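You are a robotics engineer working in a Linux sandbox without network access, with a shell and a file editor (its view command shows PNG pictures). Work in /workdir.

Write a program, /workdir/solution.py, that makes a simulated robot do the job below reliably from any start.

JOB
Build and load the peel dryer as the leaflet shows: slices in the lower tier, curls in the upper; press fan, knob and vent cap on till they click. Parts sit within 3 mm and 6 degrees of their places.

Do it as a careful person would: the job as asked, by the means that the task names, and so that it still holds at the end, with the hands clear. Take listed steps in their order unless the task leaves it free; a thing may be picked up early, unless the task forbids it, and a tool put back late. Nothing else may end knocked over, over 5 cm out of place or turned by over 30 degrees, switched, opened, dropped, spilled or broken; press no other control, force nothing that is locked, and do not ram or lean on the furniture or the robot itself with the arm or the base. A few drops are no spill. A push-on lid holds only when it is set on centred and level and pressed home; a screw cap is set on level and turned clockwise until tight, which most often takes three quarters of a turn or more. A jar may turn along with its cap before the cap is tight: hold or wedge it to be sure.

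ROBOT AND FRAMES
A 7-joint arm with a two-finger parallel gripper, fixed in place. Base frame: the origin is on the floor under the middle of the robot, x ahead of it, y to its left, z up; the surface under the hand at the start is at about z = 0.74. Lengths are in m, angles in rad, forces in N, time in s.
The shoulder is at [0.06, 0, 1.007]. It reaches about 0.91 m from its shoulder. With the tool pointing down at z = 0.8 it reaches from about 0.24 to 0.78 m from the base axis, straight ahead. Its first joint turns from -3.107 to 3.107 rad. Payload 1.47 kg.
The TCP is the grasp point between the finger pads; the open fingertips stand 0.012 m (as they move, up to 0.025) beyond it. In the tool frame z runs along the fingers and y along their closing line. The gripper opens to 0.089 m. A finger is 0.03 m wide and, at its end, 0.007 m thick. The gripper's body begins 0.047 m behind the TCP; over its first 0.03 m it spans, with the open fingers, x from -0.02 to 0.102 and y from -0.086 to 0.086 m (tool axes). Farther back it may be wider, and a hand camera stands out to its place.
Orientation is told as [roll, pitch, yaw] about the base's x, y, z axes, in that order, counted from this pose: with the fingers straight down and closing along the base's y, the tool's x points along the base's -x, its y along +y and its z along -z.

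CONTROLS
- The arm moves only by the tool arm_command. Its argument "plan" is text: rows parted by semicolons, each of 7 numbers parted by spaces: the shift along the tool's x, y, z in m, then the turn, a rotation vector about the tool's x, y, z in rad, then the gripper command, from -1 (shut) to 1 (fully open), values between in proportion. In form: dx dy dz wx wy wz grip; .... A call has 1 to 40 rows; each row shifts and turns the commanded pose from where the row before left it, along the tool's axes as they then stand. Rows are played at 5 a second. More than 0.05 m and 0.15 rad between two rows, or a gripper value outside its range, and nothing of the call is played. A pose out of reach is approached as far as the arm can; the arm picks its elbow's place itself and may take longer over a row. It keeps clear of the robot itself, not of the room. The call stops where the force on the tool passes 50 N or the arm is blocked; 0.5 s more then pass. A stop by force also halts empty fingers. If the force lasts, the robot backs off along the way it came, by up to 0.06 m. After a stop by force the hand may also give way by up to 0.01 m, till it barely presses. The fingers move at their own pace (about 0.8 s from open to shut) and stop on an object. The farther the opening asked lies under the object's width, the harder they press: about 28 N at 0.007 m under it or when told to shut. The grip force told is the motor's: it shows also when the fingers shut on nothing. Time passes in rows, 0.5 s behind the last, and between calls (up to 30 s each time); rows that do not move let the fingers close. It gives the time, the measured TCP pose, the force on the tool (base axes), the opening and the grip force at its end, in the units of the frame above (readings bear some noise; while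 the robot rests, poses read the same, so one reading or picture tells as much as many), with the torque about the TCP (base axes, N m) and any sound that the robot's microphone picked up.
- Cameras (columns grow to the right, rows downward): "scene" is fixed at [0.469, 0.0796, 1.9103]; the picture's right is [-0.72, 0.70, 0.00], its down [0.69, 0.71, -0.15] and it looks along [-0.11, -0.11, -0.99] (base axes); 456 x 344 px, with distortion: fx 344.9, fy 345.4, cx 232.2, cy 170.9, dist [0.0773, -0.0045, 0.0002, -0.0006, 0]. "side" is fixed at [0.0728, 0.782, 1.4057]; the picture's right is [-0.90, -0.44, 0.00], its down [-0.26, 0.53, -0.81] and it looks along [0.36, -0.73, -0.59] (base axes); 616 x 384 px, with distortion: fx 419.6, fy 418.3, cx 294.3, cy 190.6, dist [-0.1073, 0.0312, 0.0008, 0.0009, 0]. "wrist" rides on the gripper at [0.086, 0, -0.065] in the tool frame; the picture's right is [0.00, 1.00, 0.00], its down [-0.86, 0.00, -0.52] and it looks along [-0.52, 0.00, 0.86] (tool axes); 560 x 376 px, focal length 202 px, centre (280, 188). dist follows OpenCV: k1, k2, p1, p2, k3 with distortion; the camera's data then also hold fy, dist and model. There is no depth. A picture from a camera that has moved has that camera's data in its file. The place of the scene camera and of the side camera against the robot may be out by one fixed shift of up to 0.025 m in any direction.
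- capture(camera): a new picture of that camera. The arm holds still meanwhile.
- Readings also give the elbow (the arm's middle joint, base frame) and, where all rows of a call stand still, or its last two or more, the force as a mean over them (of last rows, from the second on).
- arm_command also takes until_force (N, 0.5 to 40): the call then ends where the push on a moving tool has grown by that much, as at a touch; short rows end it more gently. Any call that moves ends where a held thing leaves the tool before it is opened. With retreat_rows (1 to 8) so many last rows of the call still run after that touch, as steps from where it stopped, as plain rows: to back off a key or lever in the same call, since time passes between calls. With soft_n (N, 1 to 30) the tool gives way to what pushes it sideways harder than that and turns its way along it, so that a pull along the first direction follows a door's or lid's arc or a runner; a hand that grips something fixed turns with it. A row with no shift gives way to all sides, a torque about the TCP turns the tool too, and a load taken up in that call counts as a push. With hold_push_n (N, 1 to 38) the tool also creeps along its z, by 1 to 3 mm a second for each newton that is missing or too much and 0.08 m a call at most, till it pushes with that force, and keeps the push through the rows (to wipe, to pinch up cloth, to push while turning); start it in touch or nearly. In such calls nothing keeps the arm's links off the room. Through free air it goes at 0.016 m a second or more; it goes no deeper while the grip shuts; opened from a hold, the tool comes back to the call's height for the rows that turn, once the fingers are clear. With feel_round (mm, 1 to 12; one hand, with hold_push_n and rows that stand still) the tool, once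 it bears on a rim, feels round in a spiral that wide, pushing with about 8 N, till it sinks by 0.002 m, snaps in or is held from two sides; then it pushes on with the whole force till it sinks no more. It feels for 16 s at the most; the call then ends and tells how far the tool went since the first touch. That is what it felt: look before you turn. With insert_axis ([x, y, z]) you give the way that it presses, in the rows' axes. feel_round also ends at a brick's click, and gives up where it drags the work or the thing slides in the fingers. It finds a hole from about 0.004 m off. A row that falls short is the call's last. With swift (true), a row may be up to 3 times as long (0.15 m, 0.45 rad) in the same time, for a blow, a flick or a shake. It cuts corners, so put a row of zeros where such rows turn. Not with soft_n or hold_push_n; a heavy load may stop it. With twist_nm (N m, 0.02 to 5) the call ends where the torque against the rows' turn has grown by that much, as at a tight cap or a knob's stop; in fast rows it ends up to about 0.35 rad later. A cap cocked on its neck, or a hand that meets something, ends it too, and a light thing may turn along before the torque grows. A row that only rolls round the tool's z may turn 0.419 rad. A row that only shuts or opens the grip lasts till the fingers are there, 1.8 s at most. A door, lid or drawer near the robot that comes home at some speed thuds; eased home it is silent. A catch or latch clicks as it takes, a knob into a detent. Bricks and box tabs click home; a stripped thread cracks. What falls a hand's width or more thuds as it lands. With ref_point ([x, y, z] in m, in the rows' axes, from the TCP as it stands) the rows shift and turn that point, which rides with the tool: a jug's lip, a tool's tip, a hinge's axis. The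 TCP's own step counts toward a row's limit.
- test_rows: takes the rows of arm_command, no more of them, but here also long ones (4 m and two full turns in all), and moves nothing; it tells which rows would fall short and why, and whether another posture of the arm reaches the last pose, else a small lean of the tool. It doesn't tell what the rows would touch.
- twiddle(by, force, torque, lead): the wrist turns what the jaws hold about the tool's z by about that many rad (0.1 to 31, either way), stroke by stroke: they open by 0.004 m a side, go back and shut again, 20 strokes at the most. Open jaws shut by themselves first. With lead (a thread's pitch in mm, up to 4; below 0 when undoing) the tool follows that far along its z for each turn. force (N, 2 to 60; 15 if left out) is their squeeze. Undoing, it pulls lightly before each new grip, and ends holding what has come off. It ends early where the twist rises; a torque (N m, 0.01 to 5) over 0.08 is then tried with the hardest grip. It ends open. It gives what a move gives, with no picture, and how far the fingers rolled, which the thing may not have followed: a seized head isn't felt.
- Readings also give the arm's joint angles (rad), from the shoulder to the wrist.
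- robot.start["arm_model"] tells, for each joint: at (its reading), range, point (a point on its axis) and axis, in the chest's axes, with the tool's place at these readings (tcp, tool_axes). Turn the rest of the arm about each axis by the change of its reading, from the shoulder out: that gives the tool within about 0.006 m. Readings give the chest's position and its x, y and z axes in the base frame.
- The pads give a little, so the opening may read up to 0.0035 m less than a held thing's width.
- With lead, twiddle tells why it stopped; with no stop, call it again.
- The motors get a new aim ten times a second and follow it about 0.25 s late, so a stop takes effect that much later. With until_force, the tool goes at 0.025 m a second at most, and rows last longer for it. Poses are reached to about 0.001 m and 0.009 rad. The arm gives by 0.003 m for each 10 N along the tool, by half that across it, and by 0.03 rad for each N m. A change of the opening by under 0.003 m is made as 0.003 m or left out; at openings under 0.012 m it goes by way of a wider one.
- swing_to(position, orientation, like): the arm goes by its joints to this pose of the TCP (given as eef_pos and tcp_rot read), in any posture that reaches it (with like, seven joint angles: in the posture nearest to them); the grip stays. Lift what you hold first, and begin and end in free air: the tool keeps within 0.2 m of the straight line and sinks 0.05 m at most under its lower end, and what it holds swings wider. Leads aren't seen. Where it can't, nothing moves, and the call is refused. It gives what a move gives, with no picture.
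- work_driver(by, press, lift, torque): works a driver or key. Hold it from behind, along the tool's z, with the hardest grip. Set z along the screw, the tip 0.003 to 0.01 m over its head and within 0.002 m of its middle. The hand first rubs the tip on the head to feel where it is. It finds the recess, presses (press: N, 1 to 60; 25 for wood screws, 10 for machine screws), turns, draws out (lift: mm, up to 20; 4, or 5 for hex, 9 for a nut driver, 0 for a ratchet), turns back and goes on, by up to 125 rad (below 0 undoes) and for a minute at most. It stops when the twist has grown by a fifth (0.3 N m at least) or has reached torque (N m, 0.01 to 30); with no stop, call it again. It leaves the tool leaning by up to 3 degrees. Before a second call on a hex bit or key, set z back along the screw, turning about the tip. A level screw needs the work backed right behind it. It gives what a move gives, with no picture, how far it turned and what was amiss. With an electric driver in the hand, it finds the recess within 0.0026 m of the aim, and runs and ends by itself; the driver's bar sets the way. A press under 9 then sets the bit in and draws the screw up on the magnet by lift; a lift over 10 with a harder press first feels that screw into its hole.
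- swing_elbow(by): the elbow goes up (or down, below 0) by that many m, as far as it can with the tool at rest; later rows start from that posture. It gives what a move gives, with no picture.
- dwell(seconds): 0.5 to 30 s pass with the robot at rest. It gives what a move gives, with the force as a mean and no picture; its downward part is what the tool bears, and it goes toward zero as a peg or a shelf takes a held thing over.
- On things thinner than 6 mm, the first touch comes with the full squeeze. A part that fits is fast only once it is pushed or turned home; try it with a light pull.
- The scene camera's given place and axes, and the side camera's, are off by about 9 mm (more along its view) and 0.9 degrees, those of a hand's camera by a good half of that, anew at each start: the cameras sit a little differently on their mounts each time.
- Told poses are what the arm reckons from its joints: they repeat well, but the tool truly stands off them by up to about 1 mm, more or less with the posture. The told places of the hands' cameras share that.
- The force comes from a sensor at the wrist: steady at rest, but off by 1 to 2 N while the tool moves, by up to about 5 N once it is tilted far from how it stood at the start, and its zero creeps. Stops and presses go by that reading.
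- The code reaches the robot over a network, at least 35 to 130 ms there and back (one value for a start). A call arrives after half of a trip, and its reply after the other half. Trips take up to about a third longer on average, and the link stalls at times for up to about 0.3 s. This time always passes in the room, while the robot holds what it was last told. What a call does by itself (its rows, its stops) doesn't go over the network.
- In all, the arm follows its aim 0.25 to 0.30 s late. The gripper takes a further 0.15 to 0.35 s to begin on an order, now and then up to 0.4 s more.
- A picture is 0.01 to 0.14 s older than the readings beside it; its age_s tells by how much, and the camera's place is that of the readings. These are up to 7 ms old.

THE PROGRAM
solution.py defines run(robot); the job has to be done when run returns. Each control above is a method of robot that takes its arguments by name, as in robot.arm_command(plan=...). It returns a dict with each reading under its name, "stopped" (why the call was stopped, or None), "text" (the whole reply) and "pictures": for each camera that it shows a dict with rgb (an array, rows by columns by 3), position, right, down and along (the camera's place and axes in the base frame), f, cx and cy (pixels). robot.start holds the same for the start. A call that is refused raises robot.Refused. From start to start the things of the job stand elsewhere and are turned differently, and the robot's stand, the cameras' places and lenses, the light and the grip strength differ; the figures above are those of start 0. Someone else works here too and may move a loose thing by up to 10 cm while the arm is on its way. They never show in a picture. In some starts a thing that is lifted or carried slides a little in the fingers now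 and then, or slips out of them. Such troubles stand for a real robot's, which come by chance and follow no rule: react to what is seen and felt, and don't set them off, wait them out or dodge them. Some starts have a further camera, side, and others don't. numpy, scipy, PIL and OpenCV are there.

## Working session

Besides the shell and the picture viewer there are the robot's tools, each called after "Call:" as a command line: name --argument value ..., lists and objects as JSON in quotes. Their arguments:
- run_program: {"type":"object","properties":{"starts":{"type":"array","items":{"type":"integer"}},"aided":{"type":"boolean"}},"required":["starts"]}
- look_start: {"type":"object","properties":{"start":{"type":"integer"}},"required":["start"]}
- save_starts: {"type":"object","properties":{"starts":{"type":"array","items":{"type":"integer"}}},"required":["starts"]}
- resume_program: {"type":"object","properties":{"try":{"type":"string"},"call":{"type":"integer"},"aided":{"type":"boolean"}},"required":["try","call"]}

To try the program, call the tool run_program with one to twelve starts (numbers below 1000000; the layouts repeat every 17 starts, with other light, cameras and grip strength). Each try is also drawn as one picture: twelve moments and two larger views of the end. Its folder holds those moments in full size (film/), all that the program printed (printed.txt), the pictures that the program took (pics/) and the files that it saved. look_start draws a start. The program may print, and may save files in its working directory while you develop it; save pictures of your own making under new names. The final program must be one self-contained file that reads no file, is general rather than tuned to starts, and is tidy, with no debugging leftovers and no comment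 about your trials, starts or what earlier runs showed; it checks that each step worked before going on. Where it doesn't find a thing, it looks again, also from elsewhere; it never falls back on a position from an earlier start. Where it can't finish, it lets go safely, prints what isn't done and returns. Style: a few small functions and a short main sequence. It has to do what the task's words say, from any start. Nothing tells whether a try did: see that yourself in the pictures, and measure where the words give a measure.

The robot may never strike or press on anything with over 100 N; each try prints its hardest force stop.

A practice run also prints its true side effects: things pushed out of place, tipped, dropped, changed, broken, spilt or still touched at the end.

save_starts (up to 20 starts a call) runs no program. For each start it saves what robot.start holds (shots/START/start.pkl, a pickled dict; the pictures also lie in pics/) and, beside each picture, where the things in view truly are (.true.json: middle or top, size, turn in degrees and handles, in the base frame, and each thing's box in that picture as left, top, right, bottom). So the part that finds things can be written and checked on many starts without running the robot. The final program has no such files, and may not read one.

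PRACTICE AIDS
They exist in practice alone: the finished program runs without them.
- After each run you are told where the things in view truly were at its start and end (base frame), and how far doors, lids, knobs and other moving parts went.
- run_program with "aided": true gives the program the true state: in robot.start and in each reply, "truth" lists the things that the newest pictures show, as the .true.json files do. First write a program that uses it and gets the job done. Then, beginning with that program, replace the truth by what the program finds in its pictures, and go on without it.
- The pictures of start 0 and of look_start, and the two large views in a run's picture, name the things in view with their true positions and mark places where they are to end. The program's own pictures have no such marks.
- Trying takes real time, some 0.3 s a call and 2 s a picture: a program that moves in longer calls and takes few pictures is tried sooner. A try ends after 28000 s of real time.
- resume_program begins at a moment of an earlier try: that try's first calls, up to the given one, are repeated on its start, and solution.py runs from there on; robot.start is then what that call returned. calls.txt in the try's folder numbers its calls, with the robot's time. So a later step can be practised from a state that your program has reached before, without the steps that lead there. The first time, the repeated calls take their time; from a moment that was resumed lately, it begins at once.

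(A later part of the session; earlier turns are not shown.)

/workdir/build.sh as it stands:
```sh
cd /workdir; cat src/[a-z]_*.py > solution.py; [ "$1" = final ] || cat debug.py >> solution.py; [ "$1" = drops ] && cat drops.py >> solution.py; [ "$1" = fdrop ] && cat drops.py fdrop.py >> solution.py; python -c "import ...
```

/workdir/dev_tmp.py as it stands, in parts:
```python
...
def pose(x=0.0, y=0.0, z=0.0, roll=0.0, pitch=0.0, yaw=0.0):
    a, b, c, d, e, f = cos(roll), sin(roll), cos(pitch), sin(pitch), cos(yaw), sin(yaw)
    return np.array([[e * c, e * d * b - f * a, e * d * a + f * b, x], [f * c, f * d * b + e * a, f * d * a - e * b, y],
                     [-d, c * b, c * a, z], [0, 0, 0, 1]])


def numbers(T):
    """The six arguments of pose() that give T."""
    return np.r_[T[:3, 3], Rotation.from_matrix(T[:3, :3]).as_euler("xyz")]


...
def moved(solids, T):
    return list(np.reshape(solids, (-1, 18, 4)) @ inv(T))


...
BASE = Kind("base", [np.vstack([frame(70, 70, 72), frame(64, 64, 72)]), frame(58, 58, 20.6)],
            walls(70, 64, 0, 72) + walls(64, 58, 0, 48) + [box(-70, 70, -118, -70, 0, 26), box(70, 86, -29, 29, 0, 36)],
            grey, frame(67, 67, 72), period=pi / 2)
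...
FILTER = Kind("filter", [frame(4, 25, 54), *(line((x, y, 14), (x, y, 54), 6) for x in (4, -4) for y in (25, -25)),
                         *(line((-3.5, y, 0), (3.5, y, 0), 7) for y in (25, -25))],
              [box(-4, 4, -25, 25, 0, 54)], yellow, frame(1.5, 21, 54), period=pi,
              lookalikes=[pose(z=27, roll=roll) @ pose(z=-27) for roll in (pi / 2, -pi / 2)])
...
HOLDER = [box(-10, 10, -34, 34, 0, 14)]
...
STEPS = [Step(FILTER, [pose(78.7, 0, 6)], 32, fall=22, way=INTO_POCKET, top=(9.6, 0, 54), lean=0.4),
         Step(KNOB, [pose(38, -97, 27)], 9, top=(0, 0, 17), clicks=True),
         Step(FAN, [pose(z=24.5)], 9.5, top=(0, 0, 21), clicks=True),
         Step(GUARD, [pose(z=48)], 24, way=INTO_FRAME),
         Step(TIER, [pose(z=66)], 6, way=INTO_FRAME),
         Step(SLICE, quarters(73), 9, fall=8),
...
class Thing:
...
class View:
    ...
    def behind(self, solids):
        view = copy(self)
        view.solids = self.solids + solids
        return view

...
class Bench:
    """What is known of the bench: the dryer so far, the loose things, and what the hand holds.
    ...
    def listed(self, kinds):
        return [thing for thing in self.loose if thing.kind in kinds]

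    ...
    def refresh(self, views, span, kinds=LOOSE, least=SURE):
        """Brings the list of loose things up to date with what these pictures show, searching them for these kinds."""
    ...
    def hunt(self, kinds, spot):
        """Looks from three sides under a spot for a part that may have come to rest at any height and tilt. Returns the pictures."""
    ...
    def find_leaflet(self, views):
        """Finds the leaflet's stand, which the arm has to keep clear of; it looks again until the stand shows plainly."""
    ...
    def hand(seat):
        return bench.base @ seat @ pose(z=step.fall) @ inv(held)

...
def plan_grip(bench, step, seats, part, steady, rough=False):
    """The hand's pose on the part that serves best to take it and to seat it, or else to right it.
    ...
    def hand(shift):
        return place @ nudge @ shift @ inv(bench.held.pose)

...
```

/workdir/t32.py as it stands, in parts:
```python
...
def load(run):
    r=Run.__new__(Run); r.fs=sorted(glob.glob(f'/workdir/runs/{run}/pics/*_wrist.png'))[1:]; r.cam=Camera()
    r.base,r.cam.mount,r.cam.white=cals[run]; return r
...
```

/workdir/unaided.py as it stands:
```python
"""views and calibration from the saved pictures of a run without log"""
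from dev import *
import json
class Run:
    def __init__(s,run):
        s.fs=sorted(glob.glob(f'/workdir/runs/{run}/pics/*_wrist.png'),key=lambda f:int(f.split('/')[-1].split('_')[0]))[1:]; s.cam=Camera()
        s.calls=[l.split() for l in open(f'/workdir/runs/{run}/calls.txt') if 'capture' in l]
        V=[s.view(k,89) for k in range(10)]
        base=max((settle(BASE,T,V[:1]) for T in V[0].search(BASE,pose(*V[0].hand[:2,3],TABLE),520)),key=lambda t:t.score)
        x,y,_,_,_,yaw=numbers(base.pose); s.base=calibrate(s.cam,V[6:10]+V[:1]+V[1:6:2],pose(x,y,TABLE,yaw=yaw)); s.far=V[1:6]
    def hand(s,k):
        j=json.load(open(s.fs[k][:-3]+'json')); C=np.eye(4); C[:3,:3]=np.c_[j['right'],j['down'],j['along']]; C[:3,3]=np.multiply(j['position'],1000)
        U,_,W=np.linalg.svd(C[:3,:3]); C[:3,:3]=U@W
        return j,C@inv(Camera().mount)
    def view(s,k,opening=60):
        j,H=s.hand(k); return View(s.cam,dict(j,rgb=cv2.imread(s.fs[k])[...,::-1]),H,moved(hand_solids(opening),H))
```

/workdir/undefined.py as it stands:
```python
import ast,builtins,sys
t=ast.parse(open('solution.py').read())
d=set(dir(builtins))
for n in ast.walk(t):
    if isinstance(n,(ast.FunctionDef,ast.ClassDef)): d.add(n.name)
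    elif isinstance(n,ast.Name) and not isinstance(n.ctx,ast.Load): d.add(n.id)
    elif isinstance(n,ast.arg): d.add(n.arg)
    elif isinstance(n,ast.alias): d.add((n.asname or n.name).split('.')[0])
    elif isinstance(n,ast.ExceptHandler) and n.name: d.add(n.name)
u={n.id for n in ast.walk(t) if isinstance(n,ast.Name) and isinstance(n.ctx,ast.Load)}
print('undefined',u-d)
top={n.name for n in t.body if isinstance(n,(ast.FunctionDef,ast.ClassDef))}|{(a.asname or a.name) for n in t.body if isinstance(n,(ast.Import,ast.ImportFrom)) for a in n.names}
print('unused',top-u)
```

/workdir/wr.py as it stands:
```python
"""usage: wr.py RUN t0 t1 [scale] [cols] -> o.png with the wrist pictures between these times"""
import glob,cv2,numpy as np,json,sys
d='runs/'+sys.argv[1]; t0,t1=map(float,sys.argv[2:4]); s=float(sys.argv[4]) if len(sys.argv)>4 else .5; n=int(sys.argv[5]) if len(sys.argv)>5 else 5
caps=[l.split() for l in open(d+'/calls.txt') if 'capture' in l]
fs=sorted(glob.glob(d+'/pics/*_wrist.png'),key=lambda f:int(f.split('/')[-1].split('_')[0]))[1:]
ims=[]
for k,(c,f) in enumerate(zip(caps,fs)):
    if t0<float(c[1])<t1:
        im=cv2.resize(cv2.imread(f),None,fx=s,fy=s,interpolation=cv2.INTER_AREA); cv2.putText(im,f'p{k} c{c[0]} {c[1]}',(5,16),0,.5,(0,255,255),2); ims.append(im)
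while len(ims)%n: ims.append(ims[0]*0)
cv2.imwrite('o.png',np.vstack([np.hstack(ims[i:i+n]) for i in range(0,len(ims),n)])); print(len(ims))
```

Call:
resume_program --try "085_start263" --call 198 --aided true

```text
start 263: the program ran to its end; ended at 450 s after 10 calls; force stops 0; side effects: none; picture: runs/090_start263/film.png
truly, at the start (base frame, m): peel dryer base middle [0.531, 0.344, 0.776], turned -36.0 degrees; air filter middle [0.883, 0.132, 0.775], turned -45.0 degrees; fan guard middle [0.278, 0.452, 0.756], turned -35.0 degrees; drying tier middle [0.168, 0.581, 0.768], turned -44.0 degrees; mandarin slice middle [0.565, 0.161, 0.759], turned -45.0 degrees; mandarin slice middle [0.622, 0.104, 0.759], turned -45.0 degrees; mandarin slice middle [0.678, 0.047, 0.759], turned -45.0 degrees; mandarin slice middle [0.735, -0.009, 0.759], turned -45.0 degrees; drying tier middle [0.45, 0.523, 0.768], turned -45.0 degrees; peel curl middle [0.64, 0.235, 0.759], turned -45.0 degrees; peel curl middle [0.672, 0.157, 0.759], turned -54.0 degrees; peel curl middle [0.642, -0.014, 0.759], turned 37.0 degrees; peel curl middle [0.733, 0.188, 0.759], turned -81.0 degrees; dryer lid middle [0.312, 0.668, 0.759], turned 127.0 degrees; fan middle [0.703, 0.288, 0.758], turned 168.0 degrees; vent cap middle [0.796, 0.25, 0.758], turned -4.0 degrees
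truly, at the end (base frame, m): peel dryer base middle [0.531, 0.344, 0.776], turned -36.0 degrees; air filter middle [0.492, 0.15, 0.752], turned -45.0 degrees; fan guard middle [0.278, 0.452, 0.756], turned -35.0 degrees; drying tier middle [0.168, 0.581, 0.768], turned -44.0 degrees; mandarin slice middle [0.565, 0.161, 0.759], turned -45.0 degrees; mandarin slice middle [0.622, 0.104, 0.759], turned -45.0 degrees; mandarin slice middle [0.678, 0.047, 0.759], turned -45.0 degrees; mandarin slice middle [0.735, -0.009, 0.759], turned -45.0 degrees; drying tier middle [0.45, 0.523, 0.768], turned -45.0 degrees; peel curl middle [0.64, 0.235, 0.759], turned -45.0 degrees; peel curl middle [0.672, 0.157, 0.759], turned -54.0 degrees; peel curl middle [0.642, -0.014, 0.759], turned 37.0 degrees; peel curl middle [0.733, 0.188, 0.759], turned -81.0 degrees; dryer lid middle [0.312, 0.668, 0.759], turned 127.0 degrees; fan middle [0.703, 0.289, 0.758], turned 168.0 degrees; vent cap middle [0.796, 0.25, 0.758], turned -4.0 degrees
```

```bash
cd /workdir && sh build.sh && cp solution.py dev_tmp.py && cat > t54.py <<'E'
from unaided import *
r=Run('085_start263')
class Rb: start=pickle.load(open('shots/263/start.pkl','rb'))
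b=Bench(Rb()); b.base,b.camera=r.base,r.cam; b.footing=b.base; b.built=[Thing(BASE,np.eye(4))]; b.find_leaflet(r.far); b.refresh([v.behind(b.leaflet) for v in r.far],400)
b.holder=[s for t in b.loose if t.kind is FILTER for s in moved(HOLDER,t.pose)]; b.loose=[t for t in b.loose if t.kind is not FILTER]
print([(k,r.calls[k][0],numbers(r.hand(k)[1])[:3].round().tolist()) for k in range(47,72)])
b.look_from=lambda poses:[r.view(k,17) for k in (47,48,49)]
H=r.hand(47)[1]; b.hunt(STEPS[0].forms,H@pose(z=-130))
for part in b.listed(STEPS[0].forms):
    print(part.kind.name,numbers(part.pose).round(2),round(part.score,2))
    try: print(numbers(plan_grip(b,STEPS[0],STEPS[0].seats,part,0,rough=True)).round(2))
    except Trouble as t: print(t)
E
timeout 500 python t54.py; rm -f dev_tmp.py; sh build.sh final; python undefined.py; awk 'length>135' src/*.py; cp solution.py old/final_h.py; rm -rf old/src_v17; cp -r src old/src_v17; python wr.py 085_start263 436 450 0.9 3
```

```text
[(47, '201', [584.0, 292.0, 967.0]), (48, '204', [584.0, 292.0, 967.0]), (49, '207', [584.0, 292.0, 967.0]), (50, '210', [562.0, 292.0, 896.0]), (51, '213', [629.0, 343.0, 866.0]), (52, '216', [437.0, -51.0, 1087.0]), (53, '219', [619.0, -7.0, 1087.0]), (54, '222', [487.0, 232.0, 1087.0]), (55, '225', [386.0, 484.0, 1086.0]), (56, '228', [236.0, 370.0, 1087.0]), (57, '231', [602.0, 322.0, 927.0]), (58, '234', [602.0, 323.0, 926.0]), (59, '237', [602.0, 322.0, 926.0]), (60, '240', [581.0, 288.0, 902.0]), (61, '243', [581.0, 289.0, 902.0]), (62, '246', [581.0, 289.0, 902.0]), (63, '249', [570.0, 301.0, 905.0]), (64, '252', [570.0, 300.0, 905.0]), (65, '255', [570.0, 300.0, 905.0]), (66, '264', [644.0, 284.0, 899.0]), (67, '267', [644.0, 284.0, 900.0]), (68, '270', [644.0, 284.0, 900.0]), (69, '276', [562.0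, 292.0, 896.0]), (70, '279', [629.0, 344.0, 867.0]), (71, '282', [439.0, 19.0, 1060.0])]
filter [590.22 273.18 740.09  -0.     0.33   2.15] 0.72
there is no way to grip the filter
undefined set()
unused {'run'}
3
```

View /workdir/o.png

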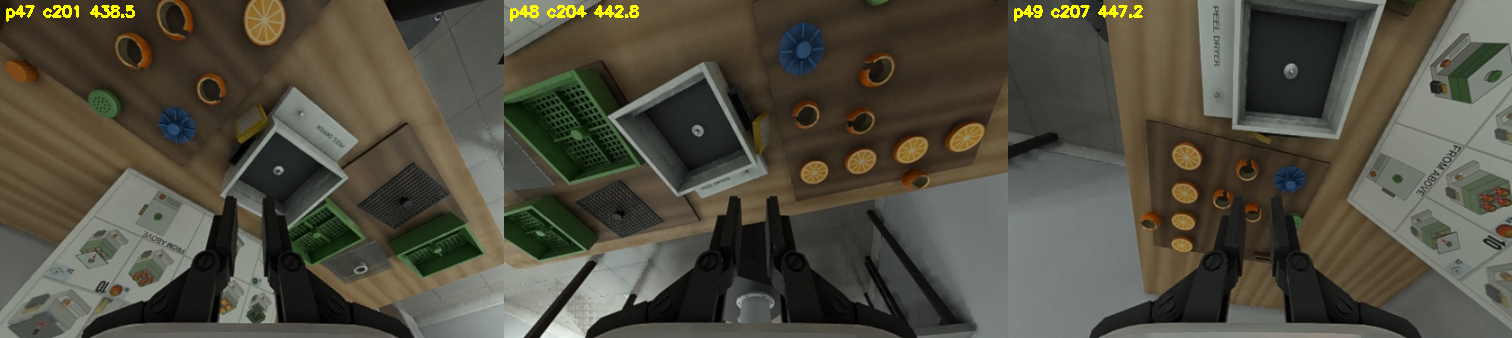

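```bash
cd /workdir && cmp solution.py old/final_h.py && wc solution.py && cat m085.txt && cat meas.py && ls runs | tail -5
```

```text
 1519  9695 74428 solution.py
255 440 -29 -88 466 -99 463 -21 464 -20 496 -50 494 11 433 11 435 -53 464 -20 496 -50 493 11 432 10 434 -51 464 -19 464 -20 464 -19
256 403 353 -45 470 321 414 377 415 376 413 419 459 376 415 332 371 375 415 375 415 332 372 375 415 420 458 376 415 376 414 376 415 376
257 530 6 -92 552 -66 554 13 555 12 586 43 585 -19 523 -18 524 45 555 12 522 -18 526 44 586 42 584 -20 555 13 554 13 555 13
258 422 18 -89 448 -51 446 28 446 27 415 -4 476 59 477 -2 413 58 446 27 415 -5 475 59 476 -4 414 58 445 28 446 27 445 28
259 391 279 128 329 319 378 256 378 257 373 214 382 301 421 253 333 261 378 258 383 302 335 262 421 252 373 214 377 258 378 257 377 258
260 372 326 -44 440 295 383 349 383 350 381 393 426 351 340 348 385 305 383 349 385 305 382 393 427 351 338 348 383 349 383 349 383 349
261 485 -35 -90 510 -106 509 -26 510 -27 540 -58 478 4 540 3 478 -59 509 -27 477 4 540 -59 540 4 477 -58 509 -26 509 -27 509 -26
262 491 298 -37 562 275 498 323 498 321 541 327 456 315 504 277 492 364 499 321 505 277 542 327 454 316 492 364 499 322 499 322 499 322
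264 525 60 -90 548 -10 549 68 549 67 518 38 581 98 581 36 518 99 550 67 518 99 581 98 519 36 581 36 549 68 549 68 549 68
265 487 -46 -89 513 -116 511 -36 510 -36 541 -68 477 -7 540 -5 478 -68 510 -37 541 -4 542 -67 480 -68 477 -6 511 -36 511 -37 511 -36
266 428 -28 -88 454 -97 451 -19 452 -20 484 -49 419 10 482 13 423 -52 452 -19 420 10 483 13 423 -51 484 -49 452 -19 451 -19 452 -19
import numpy as np,sys
# start: base x y yaw; filter; guard; tier up; 4 slices; tier low; 4 curls; lid; fan; cap  (mm)
for line in open(sys.argv[1]):
    n,*v=line.split(); v=np.array(v,float); a=np.radians(v[2]); R=np.array([[np.cos(a),-np.sin(a)],[np.sin(a),np.cos(a)]])
    P=(v[3:].reshape(-1,2)-v[:2])@R-[-8,24]
    q=lambda p:np.hypot(*(np.abs(p)-31).T)
    print(n,'filter %.1f guard %.1f tiers %.1f %.1f lid %.1f fan %.1f cap %.1f'%(np.hypot(*(P[0]-[78.7,0])),*np.hypot(*P[[1,7,2,12,13,14]].T)),
      'slices %.1f (in tier %.1f) curls %.1f (in tier %.1f)'%(q(P[3:7]).max(),q(P[3:7]-P[7]).max(),q(P[8:12]).max(),q(P[8:12]-P[2]).max()),
      len({tuple(s) for s in np.sign(P[3:7])})==len({tuple(s) for s in np.sign(P[8:12])})==4)
085_start266
087_start262
088_start262
089_start263
090_start263
```

Call:
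run_program --starts '[267,268,269,270,271,272,273,274,275,276,277,278]'

```text
start 267: the program ran to its end; ended at 1129 s after 641 calls; force stops 0; side effects: none; picture: runs/091_start267/film.png
truly, at the start (base frame, m): peel dryer base middle [0.465, -0.092, 0.776], turned -89.0 degrees; air filter middle [0.568, -0.481, 0.775], turned -90.0 degrees; fan guard middle [0.364, 0.085, 0.756], turned -87.0 degrees; drying tier middle [0.341, 0.258, 0.768], turned 27.0 degrees; mandarin slice middle [0.363, -0.236, 0.759], turned -90.0 degrees; mandarin slice middle [0.363, -0.316, 0.759], turned -90.0 degrees; mandarin slice middle [0.363, -0.396, 0.759], turned -90.0 degrees; mandarin slice middle [0.363, -0.476, 0.759], turned -90.0 degrees; drying tier middle [0.533, 0.094, 0.768], turned -87.0 degrees; peel curl middle [0.284, -0.475, 0.757], turned 14.0 degrees; peel curl middle [0.293, -0.346, 0.759], turned 39.0 degrees; peel curl middle [0.468, -0.396, 0.759], turned 50.0 degrees; peel curl middle [0.454, -0.472, 0.759], turned -3.0 degrees; dryer lid middle [0.537, 0.285, 0.759], turned 171.0 degrees; fan middle [0.542, -0.239, 0.758], turned -107.0 degrees; vent cap middle [0.694, -0.358, 0.75], turned 172.0 degrees
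truly, at the end (base frame, m): peel dryer base middle [0.466, -0.092, 0.776], turned -89.0 degrees; air filter middle [0.49, -0.162, 0.773], turned -89.0 degrees; fan guard middle [0.489, -0.083, 0.796], turned -179.0 degrees; drying tier middle [0.491, -0.084, 0.86], turned 1.0 degrees; mandarin slice middle [0.522, -0.114, 0.816], turned -89.0 degrees; mandarin slice middle [0.457, -0.053, 0.816], turned -75.0 degrees; mandarin slice middle [0.52, -0.052, 0.816], turned 15.0 degrees; mandarin slice middle [0.459, -0.115, 0.816], turned 16.0 degrees; drying tier middle [0.49, -0.084, 0.826], turned -89.0 degrees; peel curl middle [0.459, -0.115, 0.857], turned 103.0 degrees; peel curl middle [0.52, -0.051, 0.857], turned 145.0 degrees; peel curl middle [0.522, -0.113, 0.857], turned 51.0 degrees; peel curl middle [0.458, -0.053, 0.857], turned -2.0 degrees; dryer lid middle [0.49, -0.083, 0.885], turned -179.0 degrees; fan middle [0.489, -0.083, 0.775], turned -122.0 degrees; vent cap middle [0.49, -0.083, 0.897], turned -159.0 degrees
The dryer is built and loaded.

start 268: the program ran to its end; ended at 1419 s after 815 calls; force stops 0; side effects: none; picture: runs/091_start268/film.png
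truly, at the start (base frame, m): peel dryer base middle [0.474, 0.353, 0.776], turned -45.0 degrees; air filter middle [0.812, 0.132, 0.775], turned -45.0 degrees; fan guard middle [0.257, 0.4, 0.756], turned -41.0 degrees; drying tier middle [0.129, 0.513, 0.768], turned -41.0 degrees; mandarin slice middle [0.494, 0.161, 0.759], turned -45.0 degrees; mandarin slice middle [0.551, 0.104, 0.759], turned -45.0 degrees; mandarin slice middle [0.607, 0.047, 0.759], turned -45.0 degrees; mandarin slice middle [0.664, -0.009, 0.759], turned -45.0 degrees; drying tier middle [0.369, 0.528, 0.768], turned -41.0 degrees; peel curl middle [0.561, 0.206, 0.759], turned -117.0 degrees; peel curl middle [0.625, 0.178, 0.759], turned 25.0 degrees; peel curl middle [0.491, 0.047, 0.756], turned -103.0 degrees; peel curl middle [0.75, 0.052, 0.759], turned 76.0 degrees; dryer lid middle [0.227, 0.683, 0.759], turned 74.0 degrees; fan middle [0.643, 0.306, 0.758], turned -45.0 degrees; vent cap middle [0.69, 0.212, 0.758], turned 14.0 degrees
truly, at the end (base frame, m): peel dryer base middle [0.474, 0.353, 0.776], turned -45.0 degrees; air filter middle [0.54, 0.321, 0.773], turned -45.0 degrees; fan guard middle [0.484, 0.376, 0.796], turned -45.0 degrees; drying tier middle [0.486, 0.376, 0.86], turned -45.0 degrees; mandarin slice middle [0.484, 0.419, 0.816], turned -59.0 degrees; mandarin slice middle [0.44, 0.375, 0.816], turned -31.0 degrees; mandarin slice middle [0.529, 0.375, 0.816], turned -45.0 degrees; mandarin slice middle [0.486, 0.332, 0.816], turned 45.0 degrees; drying tier middle [0.485, 0.375, 0.826], turned -45.0 degrees; peel curl middle [0.529, 0.375, 0.857], turned -133.0 degrees; peel curl middle [0.442, 0.375, 0.857], turned 11.0 degrees; peel curl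 middle [0.486, 0.33, 0.857], turned 41.0 degrees; peel curl middle [0.485, 0.419, 0.857], turned 166.0 degrees; dryer lid middle [0.486, 0.376, 0.885], turned 45.0 degrees; fan middle [0.485, 0.376, 0.775], turned -96.0 degrees; vent cap middle [0.486, 0.376, 0.897], turned 45.0 degrees
Trying again: the fingers missed the slice.
Trying again: the fingers missed the curl.
Trying again: the part slipped out of the fingers.
Stopped: the fingers cannot reach the part. Not done: centring the stack.

start 269: the program ran to its end; ended at 1218 s after 691 calls; force stops 0; side effects: none; picture: runs/091_start269/film.png
truly, at the start (base frame, m): peel dryer base middle [0.394, 0.419, 0.776], turned -49.0 degrees; air filter middle [0.742, 0.203, 0.775], turned -45.0 degrees; fan guard middle [0.189, 0.473, 0.756], turned -45.0 degrees; drying tier middle [0.052, 0.64, 0.768], turned 84.0 degrees; mandarin slice middle [0.424, 0.231, 0.759], turned -45.0 degrees; mandarin slice middle [0.48, 0.175, 0.759], turned -45.0 degrees; mandarin slice middle [0.537, 0.118, 0.759], turned -45.0 degrees; mandarin slice middle [0.593, 0.062, 0.759], turned -45.0 degrees; drying tier middle [0.309, 0.593, 0.768], turned -45.0 degrees; peel curl middle [0.478, 0.302, 0.759], turned -160.0 degrees; peel curl middle [0.533, 0.225, 0.759], turned 47.0 degrees; peel curl middle [0.584, 0.188, 0.759], turned 154.0 degrees; peel curl middle [0.557, -0.019, 0.755], turned -56.0 degrees; dryer lid middle [0.2, 0.782, 0.757], turned -128.0 degrees; fan middle [0.697, 0.245, 0.758], turned -131.0 degrees; vent cap middle [0.607, 0.262, 0.758], turned -78.0 degrees
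truly, at the end (base frame, m): peel dryer base middle [0.394, 0.419, 0.776], turned -49.0 degrees; air filter middle [0.458, 0.383, 0.773], turned -48.0 degrees; fan guard middle [0.406, 0.441, 0.796], turned -49.0 degrees; drying tier middle [0.406, 0.44, 0.86], turned 41.0 degrees; mandarin slice middle [0.41, 0.485, 0.816], turned 10.0 degrees; mandarin slice middle [0.403, 0.397, 0.816], turned -4.0 degrees; mandarin slice middle [0.45, 0.438, 0.816], turned -60.0 degrees; mandarin slice middle [0.362, 0.443, 0.816], turned -49.0 degrees; drying tier middle [0.407, 0.441, 0.826], turned -49.0 degrees; peel curl middle [0.403, 0.396, 0.857], turned -56.0 degrees; peel curl middle [0.409, 0.483, 0.857], turned 134.0 degrees; peel curl middle [0.449, 0.438, 0.857], turned 135.0 degrees; peel curl middle [0.362, 0.443, 0.857], turned -75.0 degrees; dryer lid middle [0.406, 0.441, 0.885], turned 41.0 degrees; fan middle [0.406, 0.441, 0.775], turned -60.0 degrees; vent cap middle [0.406, 0.441, 0.897], turned -62.0 degrees
Trying again: the knob is not where it seemed.
Trying again: the part slipped out of the fingers.
The dryer is built and loaded.

start 270: the program ran to its end; ended at 1116 s after 649 calls; force stops 0; side effects: none; picture: runs/091_start270/film.png
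truly, at the start (base frame, m): peel dryer base middle [0.513, -0.091, 0.776], turned -91.0 degrees; air filter middle [0.56, -0.491, 0.775], turned -91.0 degrees; fan guard middle [0.343, 0.108, 0.756], turned -121.0 degrees; drying tier middle [0.396, 0.339, 0.768], turned -153.0 degrees; mandarin slice middle [0.359, -0.243, 0.759], turned -91.0 degrees; mandarin slice middle [0.358, -0.323, 0.759], turned -91.0 degrees; mandarin slice middle [0.357, -0.403, 0.759], turned -91.0 degrees; mandarin slice middle [0.355, -0.483, 0.759], turned -91.0 degrees; drying tier middle [0.543, 0.116, 0.768], turned -90.0 degrees; peel curl middle [0.494, -0.295, 0.759], turned 36.0 degrees; peel curl middle [0.291, -0.424, 0.759], turned -115.0 degrees; peel curl middle [0.284, -0.327, 0.757], turned 89.0 degrees; peel curl middle [0.293, -0.226, 0.759], turned 174.0 degrees; dryer lid middle [0.602, 0.293, 0.759], turned -19.0 degrees; fan middle [0.567, -0.248, 0.758], turned -91.0 degrees; vent cap middle [0.719, -0.391, 0.75], turned -121.0 degrees
truly, at the end (base frame, m): peel dryer base middle [0.513, -0.091, 0.776], turned -91.0 degrees; air filter middle [0.537, -0.162, 0.773], turned -91.0 degrees; fan guard middle [0.538, -0.083, 0.796], turned 89.0 degrees; drying tier middle [0.537, -0.083, 0.86], turned 179.0 degrees; mandarin slice middle [0.568, -0.115, 0.816], turned -92.0 degrees; mandarin slice middle [0.506, -0.052, 0.816], turned -92.0 degrees; mandarin slice middle [0.506, -0.115, 0.816], turned -1.0 degrees; mandarin slice middle [0.569, -0.052, 0.816], turned 12.0 degrees; drying tier middle [0.537, -0.083, 0.826], turned -91.0 degrees; peel curl middle [0.568, -0.114, 0.857], turned 20.0 degrees; peel curl middle [0.568, -0.053, 0.857], turned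 -10.0 degrees; peel curl middle [0.505, -0.114, 0.857], turned 164.0 degrees; peel curl middle [0.505, -0.052, 0.857], turned 128.0 degrees; dryer lid middle [0.538, -0.082, 0.885], turned -91.0 degrees; fan middle [0.537, -0.083, 0.775], turned -107.0 degrees; vent cap middle [0.538, -0.082, 0.897], turned 57.0 degrees
The dryer is built and loaded.

start 271: the program ran to its end; ended at 1229 s after 677 calls; force stops 0; side effects: none; picture: runs/091_start271/film.png
truly, at the start (base frame, m): peel dryer base middle [0.474, -0.082, 0.776], turned -95.0 degrees; air filter middle [0.568, -0.481, 0.775], turned -90.0 degrees; fan guard middle [0.347, 0.135, 0.756], turned 92.0 degrees; drying tier middle [0.379, 0.296, 0.768], turned -96.0 degrees; mandarin slice middle [0.363, -0.236, 0.759], turned -90.0 degrees; mandarin slice middle [0.363, -0.316, 0.759], turned -90.0 degrees; mandarin slice middle [0.363, -0.396, 0.759], turned -90.0 degrees; mandarin slice middle [0.363, -0.476, 0.759], turned -90.0 degrees; drying tier middle [0.538, 0.101, 0.768], turned -90.0 degrees; peel curl middle [0.441, -0.384, 0.759], turned 180.0 degrees; peel curl middle [0.501, -0.302, 0.759], turned -134.0 degrees; peel curl middle [0.287, -0.204, 0.756], turned 133.0 degrees; peel curl middle [0.452, -0.493, 0.759], turned 75.0 degrees; dryer lid middle [0.596, 0.3, 0.758], turned -170.0 degrees; fan middle [0.591, -0.31, 0.758], turned -76.0 degrees; vent cap middle [0.734, -0.451, 0.75], turned 175.0 degrees
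truly, at the end (base frame, m): peel dryer base middle [0.474, -0.082, 0.776], turned -95.0 degrees; air filter middle [0.491, -0.154, 0.773], turned -95.0 degrees; fan guard middle [0.5, -0.076, 0.796], turned -5.0 degrees; drying tier middle [0.5, -0.077, 0.86], turned 175.0 degrees; mandarin slice middle [0.528, -0.111, 0.816], turned -96.0 degrees; mandarin slice middle [0.534, -0.049, 0.816], turned -5.0 degrees; mandarin slice middle [0.471, -0.042, 0.816], turned -65.0 degrees; mandarin slice middle [0.465, -0.104, 0.816], turned -83.0 degrees; drying tier middle [0.5, -0.077, 0.826], turned -95.0 degrees; peel curl middle [0.471, -0.042, 0.857], turned 173.0 degrees; peel curl middle [0.527, -0.111, 0.857], turned -154.0 degrees; peel curl middle [0.466, -0.104, 0.857], turned -9.0 degrees; peel curl middle [0.533, -0.048, 0.857], turned 160.0 degrees; dryer lid middle [0.499, -0.076, 0.885], turned 175.0 degrees; fan middle [0.499, -0.076, 0.775], turned -96.0 degrees; vent cap middle [0.499, -0.076, 0.897], turned 6.0 degrees
Trying again: the fingers missed the slice.
The dryer is built and loaded.

start 272: the program ran to its end; ended at 1063 s after 607 calls; force stops 0; side effects: none; picture: runs/091_start272/film.png
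truly, at the start (base frame, m): peel dryer base middle [0.44, -0.029, 0.776], turned -88.0 degrees; air filter middle [0.568, -0.431, 0.775], turned -90.0 degrees; fan guard middle [0.351, 0.175, 0.756], turned -94.0 degrees; drying tier middle [0.362, 0.344, 0.768], turned -94.0 degrees; mandarin slice middle [0.363, -0.186, 0.759], turned -90.0 degrees; mandarin slice middle [0.363, -0.266, 0.759], turned -90.0 degrees; mandarin slice middle [0.363, -0.346, 0.759], turned -90.0 degrees; mandarin slice middle [0.363, -0.426, 0.759], turned -90.0 degrees; drying tier middle [0.521, 0.164, 0.768], turned -94.0 degrees; peel curl middle [0.425, -0.196, 0.759], turned -1.0 degrees; peel curl middle [0.296, -0.288, 0.759], turned 116.0 degrees; peel curl middle [0.497, -0.335, 0.759], turned -44.0 degrees; peel curl middle [0.432, -0.415, 0.759], turned -52.0 degrees; dryer lid middle [0.53, 0.376, 0.759], turned 8.0 degrees; fan middle [0.676, -0.332, 0.75], turned 19.0 degrees; vent cap middle [0.736, -0.41, 0.75], turned 69.0 degrees
truly, at the end (base frame, m): peel dryer base middle [0.44, -0.029, 0.776], turned -88.0 degrees; air filter middle [0.466, -0.099, 0.773], turned -88.0 degrees; fan guard middle [0.463, -0.02, 0.796], turned -88.0 degrees; drying tier middle [0.465, -0.021, 0.86], turned -179.0 degrees; mandarin slice middle [0.496, -0.051, 0.816], turned -103.0 degrees; mandarin slice middle [0.495, 0.01, 0.816], turned -30.0 degrees; mandarin slice middle [0.432, 0.011, 0.816], turned -75.0 degrees; mandarin slice middle [0.434, -0.053, 0.816], turned -30.0 degrees; drying tier middle [0.464, -0.021, 0.826], turned -89.0 degrees; peel curl middle [0.496, -0.051, 0.857], turned -15.0 degrees; peel curl middle [0.433, 0.01, 0.857], turned 117.0 degrees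; peel curl middle [0.495, 0.012, 0.857], turned 46.0 degrees; peel curl middle [0.435, -0.053, 0.857], turned 38.0 degrees; dryer lid middle [0.464, -0.02, 0.885], turned 1.0 degrees; fan middle [0.464, -0.021, 0.775], turned 7.0 degrees; vent cap middle [0.464, -0.02, 0.897], turned 100.0 degrees
The dryer is built and loaded.

start 273: the program ran to its end; ended at 1651 s after 917 calls; force stops 0; side effects: none; picture: runs/091_start273/film.png
truly, at the start (base frame, m): peel dryer base middle [0.403, 0.353, 0.776], turned -45.0 degrees; air filter middle [0.742, 0.132, 0.775], turned -45.0 degrees; fan guard middle [0.171, 0.371, 0.756], turned 144.0 degrees; drying tier middle [0.036, 0.51, 0.768], turned 49.0 degrees; mandarin slice middle [0.424, 0.161, 0.759], turned -45.0 degrees; mandarin slice middle [0.48, 0.104, 0.759], turned -45.0 degrees; mandarin slice middle [0.537, 0.047, 0.759], turned -45.0 degrees; mandarin slice middle [0.593, -0.009, 0.759], turned -45.0 degrees; drying tier middle [0.309, 0.523, 0.768], turned -45.0 degrees; peel curl middle [0.398, 0.069, 0.756], turned -35.0 degrees; peel curl middle [0.571, -0.082, 0.756], turned 37.0 degrees; peel curl middle [0.498, 0.189, 0.759], turned 94.0 degrees; peel curl middle [0.548, 0.15, 0.759], turned -36.0 degrees; dryer lid middle [0.159, 0.675, 0.759], turned -51.0 degrees; fan middle [0.568, 0.332, 0.758], turned -56.0 degrees; vent cap middle [0.706, 0.18, 0.758], turned -103.0 degrees
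truly, at the end (base frame, m): peel dryer base middle [0.402, 0.354, 0.776], turned -44.0 degrees; air filter middle [0.469, 0.323, 0.773], turned -44.0 degrees; fan guard middle [0.413, 0.376, 0.796], turned 136.0 degrees; drying tier middle [0.413, 0.376, 0.86], turned 46.0 degrees; mandarin slice middle [0.368, 0.377, 0.816], turned 29.0 degrees; mandarin slice middle [0.412, 0.42, 0.816], turned 32.0 degrees; mandarin slice middle [0.455, 0.377, 0.816], turned -43.0 degrees; mandarin slice middle [0.412, 0.332, 0.816], turned 47.0 degrees; drying tier middle [0.413, 0.377, 0.826], turned -44.0 degrees; peel curl middle [0.413, 0.333, 0.857], turned -146.0 degrees; peel curl middle [0.369, 0.375, 0.857], turned 44.0 degrees; peel curl middle [0.412, 0.42, 0.857], turned 171.0 degrees; peel curl middle [0.456, 0.377, 0.857], turned -50.0 degrees; dryer lid middle [0.414, 0.376, 0.885], turned -44.0 degrees; fan middle [0.413, 0.377, 0.775], turned -10.0 degrees; vent cap middle [0.414, 0.376, 0.897], turned 8.0 degrees
Trying again: the part slipped out of the fingers.
Trying again: the fingers met something on the way to the slice.
Trying again: the fingers met something on the way to the slice.
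Trying again: the fingers met something on the way to the slice.
Trying again: the fingers met something on the way to the slice.
Trying again: the cap did not lift.
Trying again: the part slipped out of the fingers.
Trying again: the part slipped out of the fingers.
The dryer is built and loaded.

start 274: the program ran to its end; ended at 1174 s after 683 calls; force stops 0; side effects: none; picture: runs/091_start274/film.png
truly, at the start (base frame, m): peel dryer base middle [0.53, 0.006, 0.776], turned -92.0 degrees; air filter middle [0.618, -0.381, 0.775], turned -90.0 degrees; fan guard middle [0.372, 0.197, 0.756], turned -10.0 degrees; drying tier middle [0.394, 0.438, 0.768], turned 25.0 degrees; mandarin slice middle [0.413, -0.136, 0.759], turned -90.0 degrees; mandarin slice middle [0.413, -0.216, 0.759], turned -90.0 degrees; mandarin slice middle [0.413, -0.296, 0.759], turned -90.0 degrees; mandarin slice middle [0.413, -0.376, 0.759], turned -90.0 degrees; drying tier middle [0.589, 0.209, 0.768], turned -90.0 degrees; peel curl middle [0.549, -0.211, 0.759], turned -79.0 degrees; peel curl middle [0.351, -0.329, 0.759], turned -85.0 degrees; peel curl middle [0.49, -0.276, 0.759], turned 70.0 degrees; peel curl middle [0.491, -0.363, 0.759], turned -163.0 degrees; dryer lid middle [0.635, 0.394, 0.759], turned 77.0 degrees; fan middle [0.562, -0.14, 0.758], turned 7.0 degrees; vent cap middle [0.782, -0.281, 0.75], turned 97.0 degrees
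truly, at the end (base frame, m): peel dryer base middle [0.53, 0.006, 0.776], turned -92.0 degrees; air filter middle [0.551, -0.065, 0.773], turned -93.0 degrees; fan guard middle [0.554, 0.012, 0.796], turned -2.0 degrees; drying tier middle [0.555, 0.013, 0.86], turned -2.0 degrees; mandarin slice middle [0.586, 0.043, 0.816], turned -17.0 degrees; mandarin slice middle [0.522, -0.017, 0.816], turned 79.0 degrees; mandarin slice middle [0.584, -0.02, 0.816], turned -137.0 degrees; mandarin slice middle [0.524, 0.046, 0.816], turned -107.0 degrees; drying tier middle [0.554, 0.013, 0.826], turned -92.0 degrees; peel curl middle [0.588, 0.042, 0.857], turned -7.0 degrees; peel curl middle [0.525, 0.045, 0.857], turned -86.0 degrees; peel curl middle [0.521, -0.017, 0.857], turned 142.0 degrees; peel curl middle [0.585, -0.018, 0.857], turned -167.0 degrees; dryer lid middle [0.555, 0.014, 0.885], turned -2.0 degrees; fan middle [0.554, 0.013, 0.775], turned 98.0 degrees; vent cap middle [0.555, 0.014, 0.897], turned 95.0 degrees
Trying again: the knob is not where it seemed.
Trying again: the part slipped out of the fingers.
The dryer is built and loaded.

start 275: the program ran to its end; ended at 1345 s after 759 calls; force stops 0; side effects: none; picture: runs/091_start275/film.png
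truly, at the start (base frame, m): peel dryer base middle [0.422, 0.018, 0.776], turned -89.0 degrees; air filter middle [0.568, -0.381, 0.775], turned -90.0 degrees; fan guard middle [0.367, 0.196, 0.756], turned -91.0 degrees; drying tier middle [0.325, 0.395, 0.768], turned -91.0 degrees; mandarin slice middle [0.363, -0.136, 0.759], turned -90.0 degrees; mandarin slice middle [0.363, -0.216, 0.759], turned -90.0 degrees; mandarin slice middle [0.363, -0.296, 0.759], turned -90.0 degrees; mandarin slice middle [0.363, -0.376, 0.759], turned -90.0 degrees; drying tier middle [0.537, 0.193, 0.768], turned -91.0 degrees; peel curl middle [0.296, -0.249, 0.759], turned -32.0 degrees; peel curl middle [0.469, -0.216, 0.759], turned -20.0 degrees; peel curl middle [0.481, -0.281, 0.759], turned -97.0 degrees; peel curl middle [0.482, -0.39, 0.759], turned 74.0 degrees; dryer lid middle [0.612, 0.373, 0.759], turned 84.0 degrees; fan middle [0.704, -0.287, 0.75], turned -149.0 degrees; vent cap middle [0.548, -0.27, 0.758], turned -170.0 degrees
truly, at the end (base frame, m): peel dryer base middle [0.422, 0.018, 0.776], turned -89.0 degrees; air filter middle [0.448, -0.051, 0.773], turned -89.0 degrees; fan guard middle [0.445, 0.028, 0.796], turned -89.0 degrees; drying tier middle [0.446, 0.027, 0.86], turned -179.0 degrees; mandarin slice middle [0.416, -0.005, 0.816], turned 15.0 degrees; mandarin slice middle [0.477, 0.059, 0.816], turned 15.0 degrees; mandarin slice middle [0.479, -0.005, 0.816], turned -89.0 degrees; mandarin slice middle [0.414, 0.057, 0.816], turned -89.0 degrees; drying tier middle [0.447, 0.027, 0.826], turned -89.0 degrees; peel curl middle [0.478, -0.003, 0.857], turned -30.0 degrees; peel curl middle [0.477, 0.061, 0.857], turned 53.0 degrees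; peel curl middle [0.415, 0.057, 0.857], turned -21.0 degrees; peel curl middle [0.415, -0.004, 0.857], turned 151.0 degrees; dryer lid middle [0.445, 0.028, 0.885], turned 91.0 degrees; fan middle [0.446, 0.027, 0.775], turned -58.0 degrees; vent cap middle [0.445, 0.028, 0.897], turned -138.0 degrees
Trying again: the fingers missed the curl.
The dryer is built and loaded.

start 276: the program ran to its end; ended at 1181 s after 699 calls; force stops 0; side effects: none; picture: runs/091_start276/film.png
truly, at the start (base frame, m): peel dryer base middle [0.391, 0.279, 0.776], turned 128.0 degrees; air filter middle [0.774, 0.094, 0.775], turned -45.0 degrees; fan guard middle [0.224, 0.367, 0.756], turned -45.0 degrees; drying tier middle [0.057, 0.544, 0.768], turned -139.0 degrees; mandarin slice middle [0.456, 0.124, 0.759], turned -45.0 degrees; mandarin slice middle [0.512, 0.067, 0.759], turned -45.0 degrees; mandarin slice middle [0.568, 0.01, 0.759], turned -45.0 degrees; mandarin slice middle [0.624, -0.047, 0.759], turned -45.0 degrees; drying tier middle [0.344, 0.487, 0.768], turned -45.0 degrees; peel curl middle [0.556, 0.11, 0.759], turned 61.0 degrees; peel curl middle [0.62, 0.155, 0.759], turned 57.0 degrees; peel curl middle [0.499, -0.013, 0.759], turned -115.0 degrees; peel curl middle [0.701, -0.017, 0.759], turned 29.0 degrees; dryer lid middle [0.242, 0.612, 0.759], turned -128.0 degrees; fan middle [0.633, 0.264, 0.758], turned 70.0 degrees; vent cap middle [0.691, 0.215, 0.758], turned 61.0 degrees
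truly, at the end (base frame, m): peel dryer base middle [0.391, 0.279, 0.776], turned 129.0 degrees; air filter middle [0.329, 0.319, 0.773], turned -52.0 degrees; fan guard middle [0.378, 0.257, 0.796], turned -51.0 degrees; drying tier middle [0.377, 0.257, 0.86], turned 129.0 degrees; mandarin slice middle [0.373, 0.213, 0.816], turned 52.0 degrees; mandarin slice middle [0.382, 0.3, 0.816], turned 24.0 degrees; mandarin slice middle [0.422, 0.253, 0.816], turned -52.0 degrees; mandarin slice middle [0.334, 0.262, 0.816], turned -52.0 degrees; drying tier middle [0.378, 0.257, 0.826], turned -51.0 degrees; peel curl middle [0.381, 0.301, 0.857], turned 127.0 degrees; peel curl middle [0.421, 0.254, 0.857], turned 36.0 degrees; peel curl middle [0.373, 0.214, 0.857], turned -31.0 degrees; peel curl middle [0.333, 0.261, 0.857], turned 23.0 degrees; dryer lid middle [0.377, 0.257, 0.885], turned -141.0 degrees; fan middle [0.378, 0.257, 0.775], turned -161.0 degrees; vent cap middle [0.377, 0.257, 0.897], turned 75.0 degrees
Trying again: the part slipped out of the fingers.
Trying again: the part slipped out of the fingers.
The dryer is built and loaded.

start 277: the program ran to its end; ended at 1365 s after 745 calls; force stops 0; side effects: none; picture: runs/091_start277/film.png
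truly, at the start (base frame, m): peel dryer base middle [0.372, 0.326, 0.776], turned -44.0 degrees; air filter middle [0.742, 0.132, 0.775], turned -45.0 degrees; fan guard middle [0.175, 0.373, 0.756], turned -148.0 degrees; drying tier middle [0.066, 0.514, 0.768], turned -44.0 degrees; mandarin slice middle [0.424, 0.161, 0.759], turned -45.0 degrees; mandarin slice middle [0.48, 0.104, 0.759], turned -45.0 degrees; mandarin slice middle [0.537, 0.047, 0.759], turned -45.0 degrees; mandarin slice middle [0.593, -0.009, 0.759], turned -45.0 degrees; drying tier middle [0.307, 0.516, 0.768], turned -44.0 degrees; peel curl middle [0.394, 0.07, 0.755], turned 24.0 degrees; peel curl middle [0.532, 0.166, 0.759], turned 82.0 degrees; peel curl middle [0.601, 0.094, 0.759], turned 128.0 degrees; peel curl middle [0.694, 0.083, 0.759], turned -168.0 degrees; dryer lid middle [0.234, 0.688, 0.759], turned 155.0 degrees; fan middle [0.818, 0.288, 0.75], turned -123.0 degrees; vent cap middle [0.716, 0.282, 0.75], turned -117.0 degrees
truly, at the end (base frame, m): peel dryer base middle [0.372, 0.326, 0.776], turned -44.0 degrees; air filter middle [0.439, 0.295, 0.773], turned -44.0 degrees; fan guard middle [0.383, 0.349, 0.796], turned -134.0 degrees; drying tier middle [0.384, 0.349, 0.86], turned -43.0 degrees; mandarin slice middle [0.382, 0.393, 0.816], turned 33.0 degrees; mandarin slice middle [0.428, 0.35, 0.816], turned -58.0 degrees; mandarin slice middle [0.385, 0.304, 0.816], turned 2.0 degrees; mandarin slice middle [0.34, 0.348, 0.816], turned -43.0 degrees; drying tier middle [0.384, 0.349, 0.826], turned -43.0 degrees; peel curl middle [0.385, 0.304, 0.857], turned -89.0 degrees; peel curl middle [0.381, 0.393, 0.857], turned 158.0 degrees; peel curl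 middle [0.427, 0.35, 0.857], turned 115.0 degrees; peel curl middle [0.339, 0.349, 0.857], turned 146.0 degrees; dryer lid middle [0.382, 0.349, 0.885], turned 137.0 degrees; fan middle [0.383, 0.349, 0.775], turned 58.0 degrees; vent cap middle [0.382, 0.349, 0.897], turned -34.0 degrees
Trying again: the fingers missed the knob.
Trying again: the part slipped out of the fingers.
Trying again: the cap is no longer in the fingers.
The dryer is built and loaded.

start 278: the program ran to its end; ended at 1206 s after 680 calls; force stops 0; side effects: none; picture: runs/091_start278/film.png
truly, at the start (base frame, m): peel dryer base middle [0.485, -0.035, 0.776], turned -90.0 degrees; air filter middle [0.555, -0.427, 0.775], turned -89.0 degrees; fan guard middle [0.367, 0.151, 0.756], turned 80.0 degrees; drying tier middle [0.346, 0.331, 0.768], turned -87.0 degrees; mandarin slice middle [0.348, -0.185, 0.759], turned -89.0 degrees; mandarin slice middle [0.348, -0.265, 0.759], turned -89.0 degrees; mandarin slice middle [0.349, -0.345, 0.759], turned -89.0 degrees; mandarin slice middle [0.35, -0.425, 0.759], turned -89.0 degrees; drying tier middle [0.526, 0.171, 0.768], turned -87.0 degrees; peel curl middle [0.418, -0.175, 0.759], turned -58.0 degrees; peel curl middle [0.468, -0.281, 0.759], turned 159.0 degrees; peel curl middle [0.474, -0.35, 0.759], turned -104.0 degrees; peel curl middle [0.47, -0.455, 0.759], turned 115.0 degrees; dryer lid middle [0.511, 0.369, 0.759], turned 173.0 degrees; fan middle [0.665, -0.347, 0.75], turned -110.0 degrees; vent cap middle [0.546, -0.184, 0.758], turned 21.0 degrees
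truly, at the end (base frame, m): peel dryer base middle [0.485, -0.035, 0.776], turned -90.0 degrees; air filter middle [0.509, -0.105, 0.773], turned -90.0 degrees; fan guard middle [0.509, -0.027, 0.796], turned 90.0 degrees; drying tier middle [0.509, -0.027, 0.86], turned -90.0 degrees; mandarin slice middle [0.477, 0.004, 0.816], turned -165.0 degrees; mandarin slice middle [0.539, -0.059, 0.816], turned -89.0 degrees; mandarin slice middle [0.54, 0.003, 0.816], turned 1.0 degrees; mandarin slice middle [0.477, -0.058, 0.816], turned 15.0 degrees; drying tier middle [0.509, -0.027, 0.826], turned -90.0 degrees; peel curl middle [0.478, -0.058, 0.857], turned 152.0 degrees; peel curl middle [0.54, 0.005, 0.857], turned -125.0 degrees; peel curl middle [0.54, -0.058, 0.857], turned -88.0 degrees; peel curl middle [0.476, 0.004, 0.857], turned 145.0 degrees; dryer lid middle [0.509, -0.026, 0.885], turned 90.0 degrees; fan middle [0.509, -0.027, 0.775], turned -125.0 degrees; vent cap middle [0.509, -0.026, 0.897], turned 80.0 degrees
Trying again: the fingers missed the knob.
Trying again: the fingers missed the curl.
The dryer is built and loaded.
```

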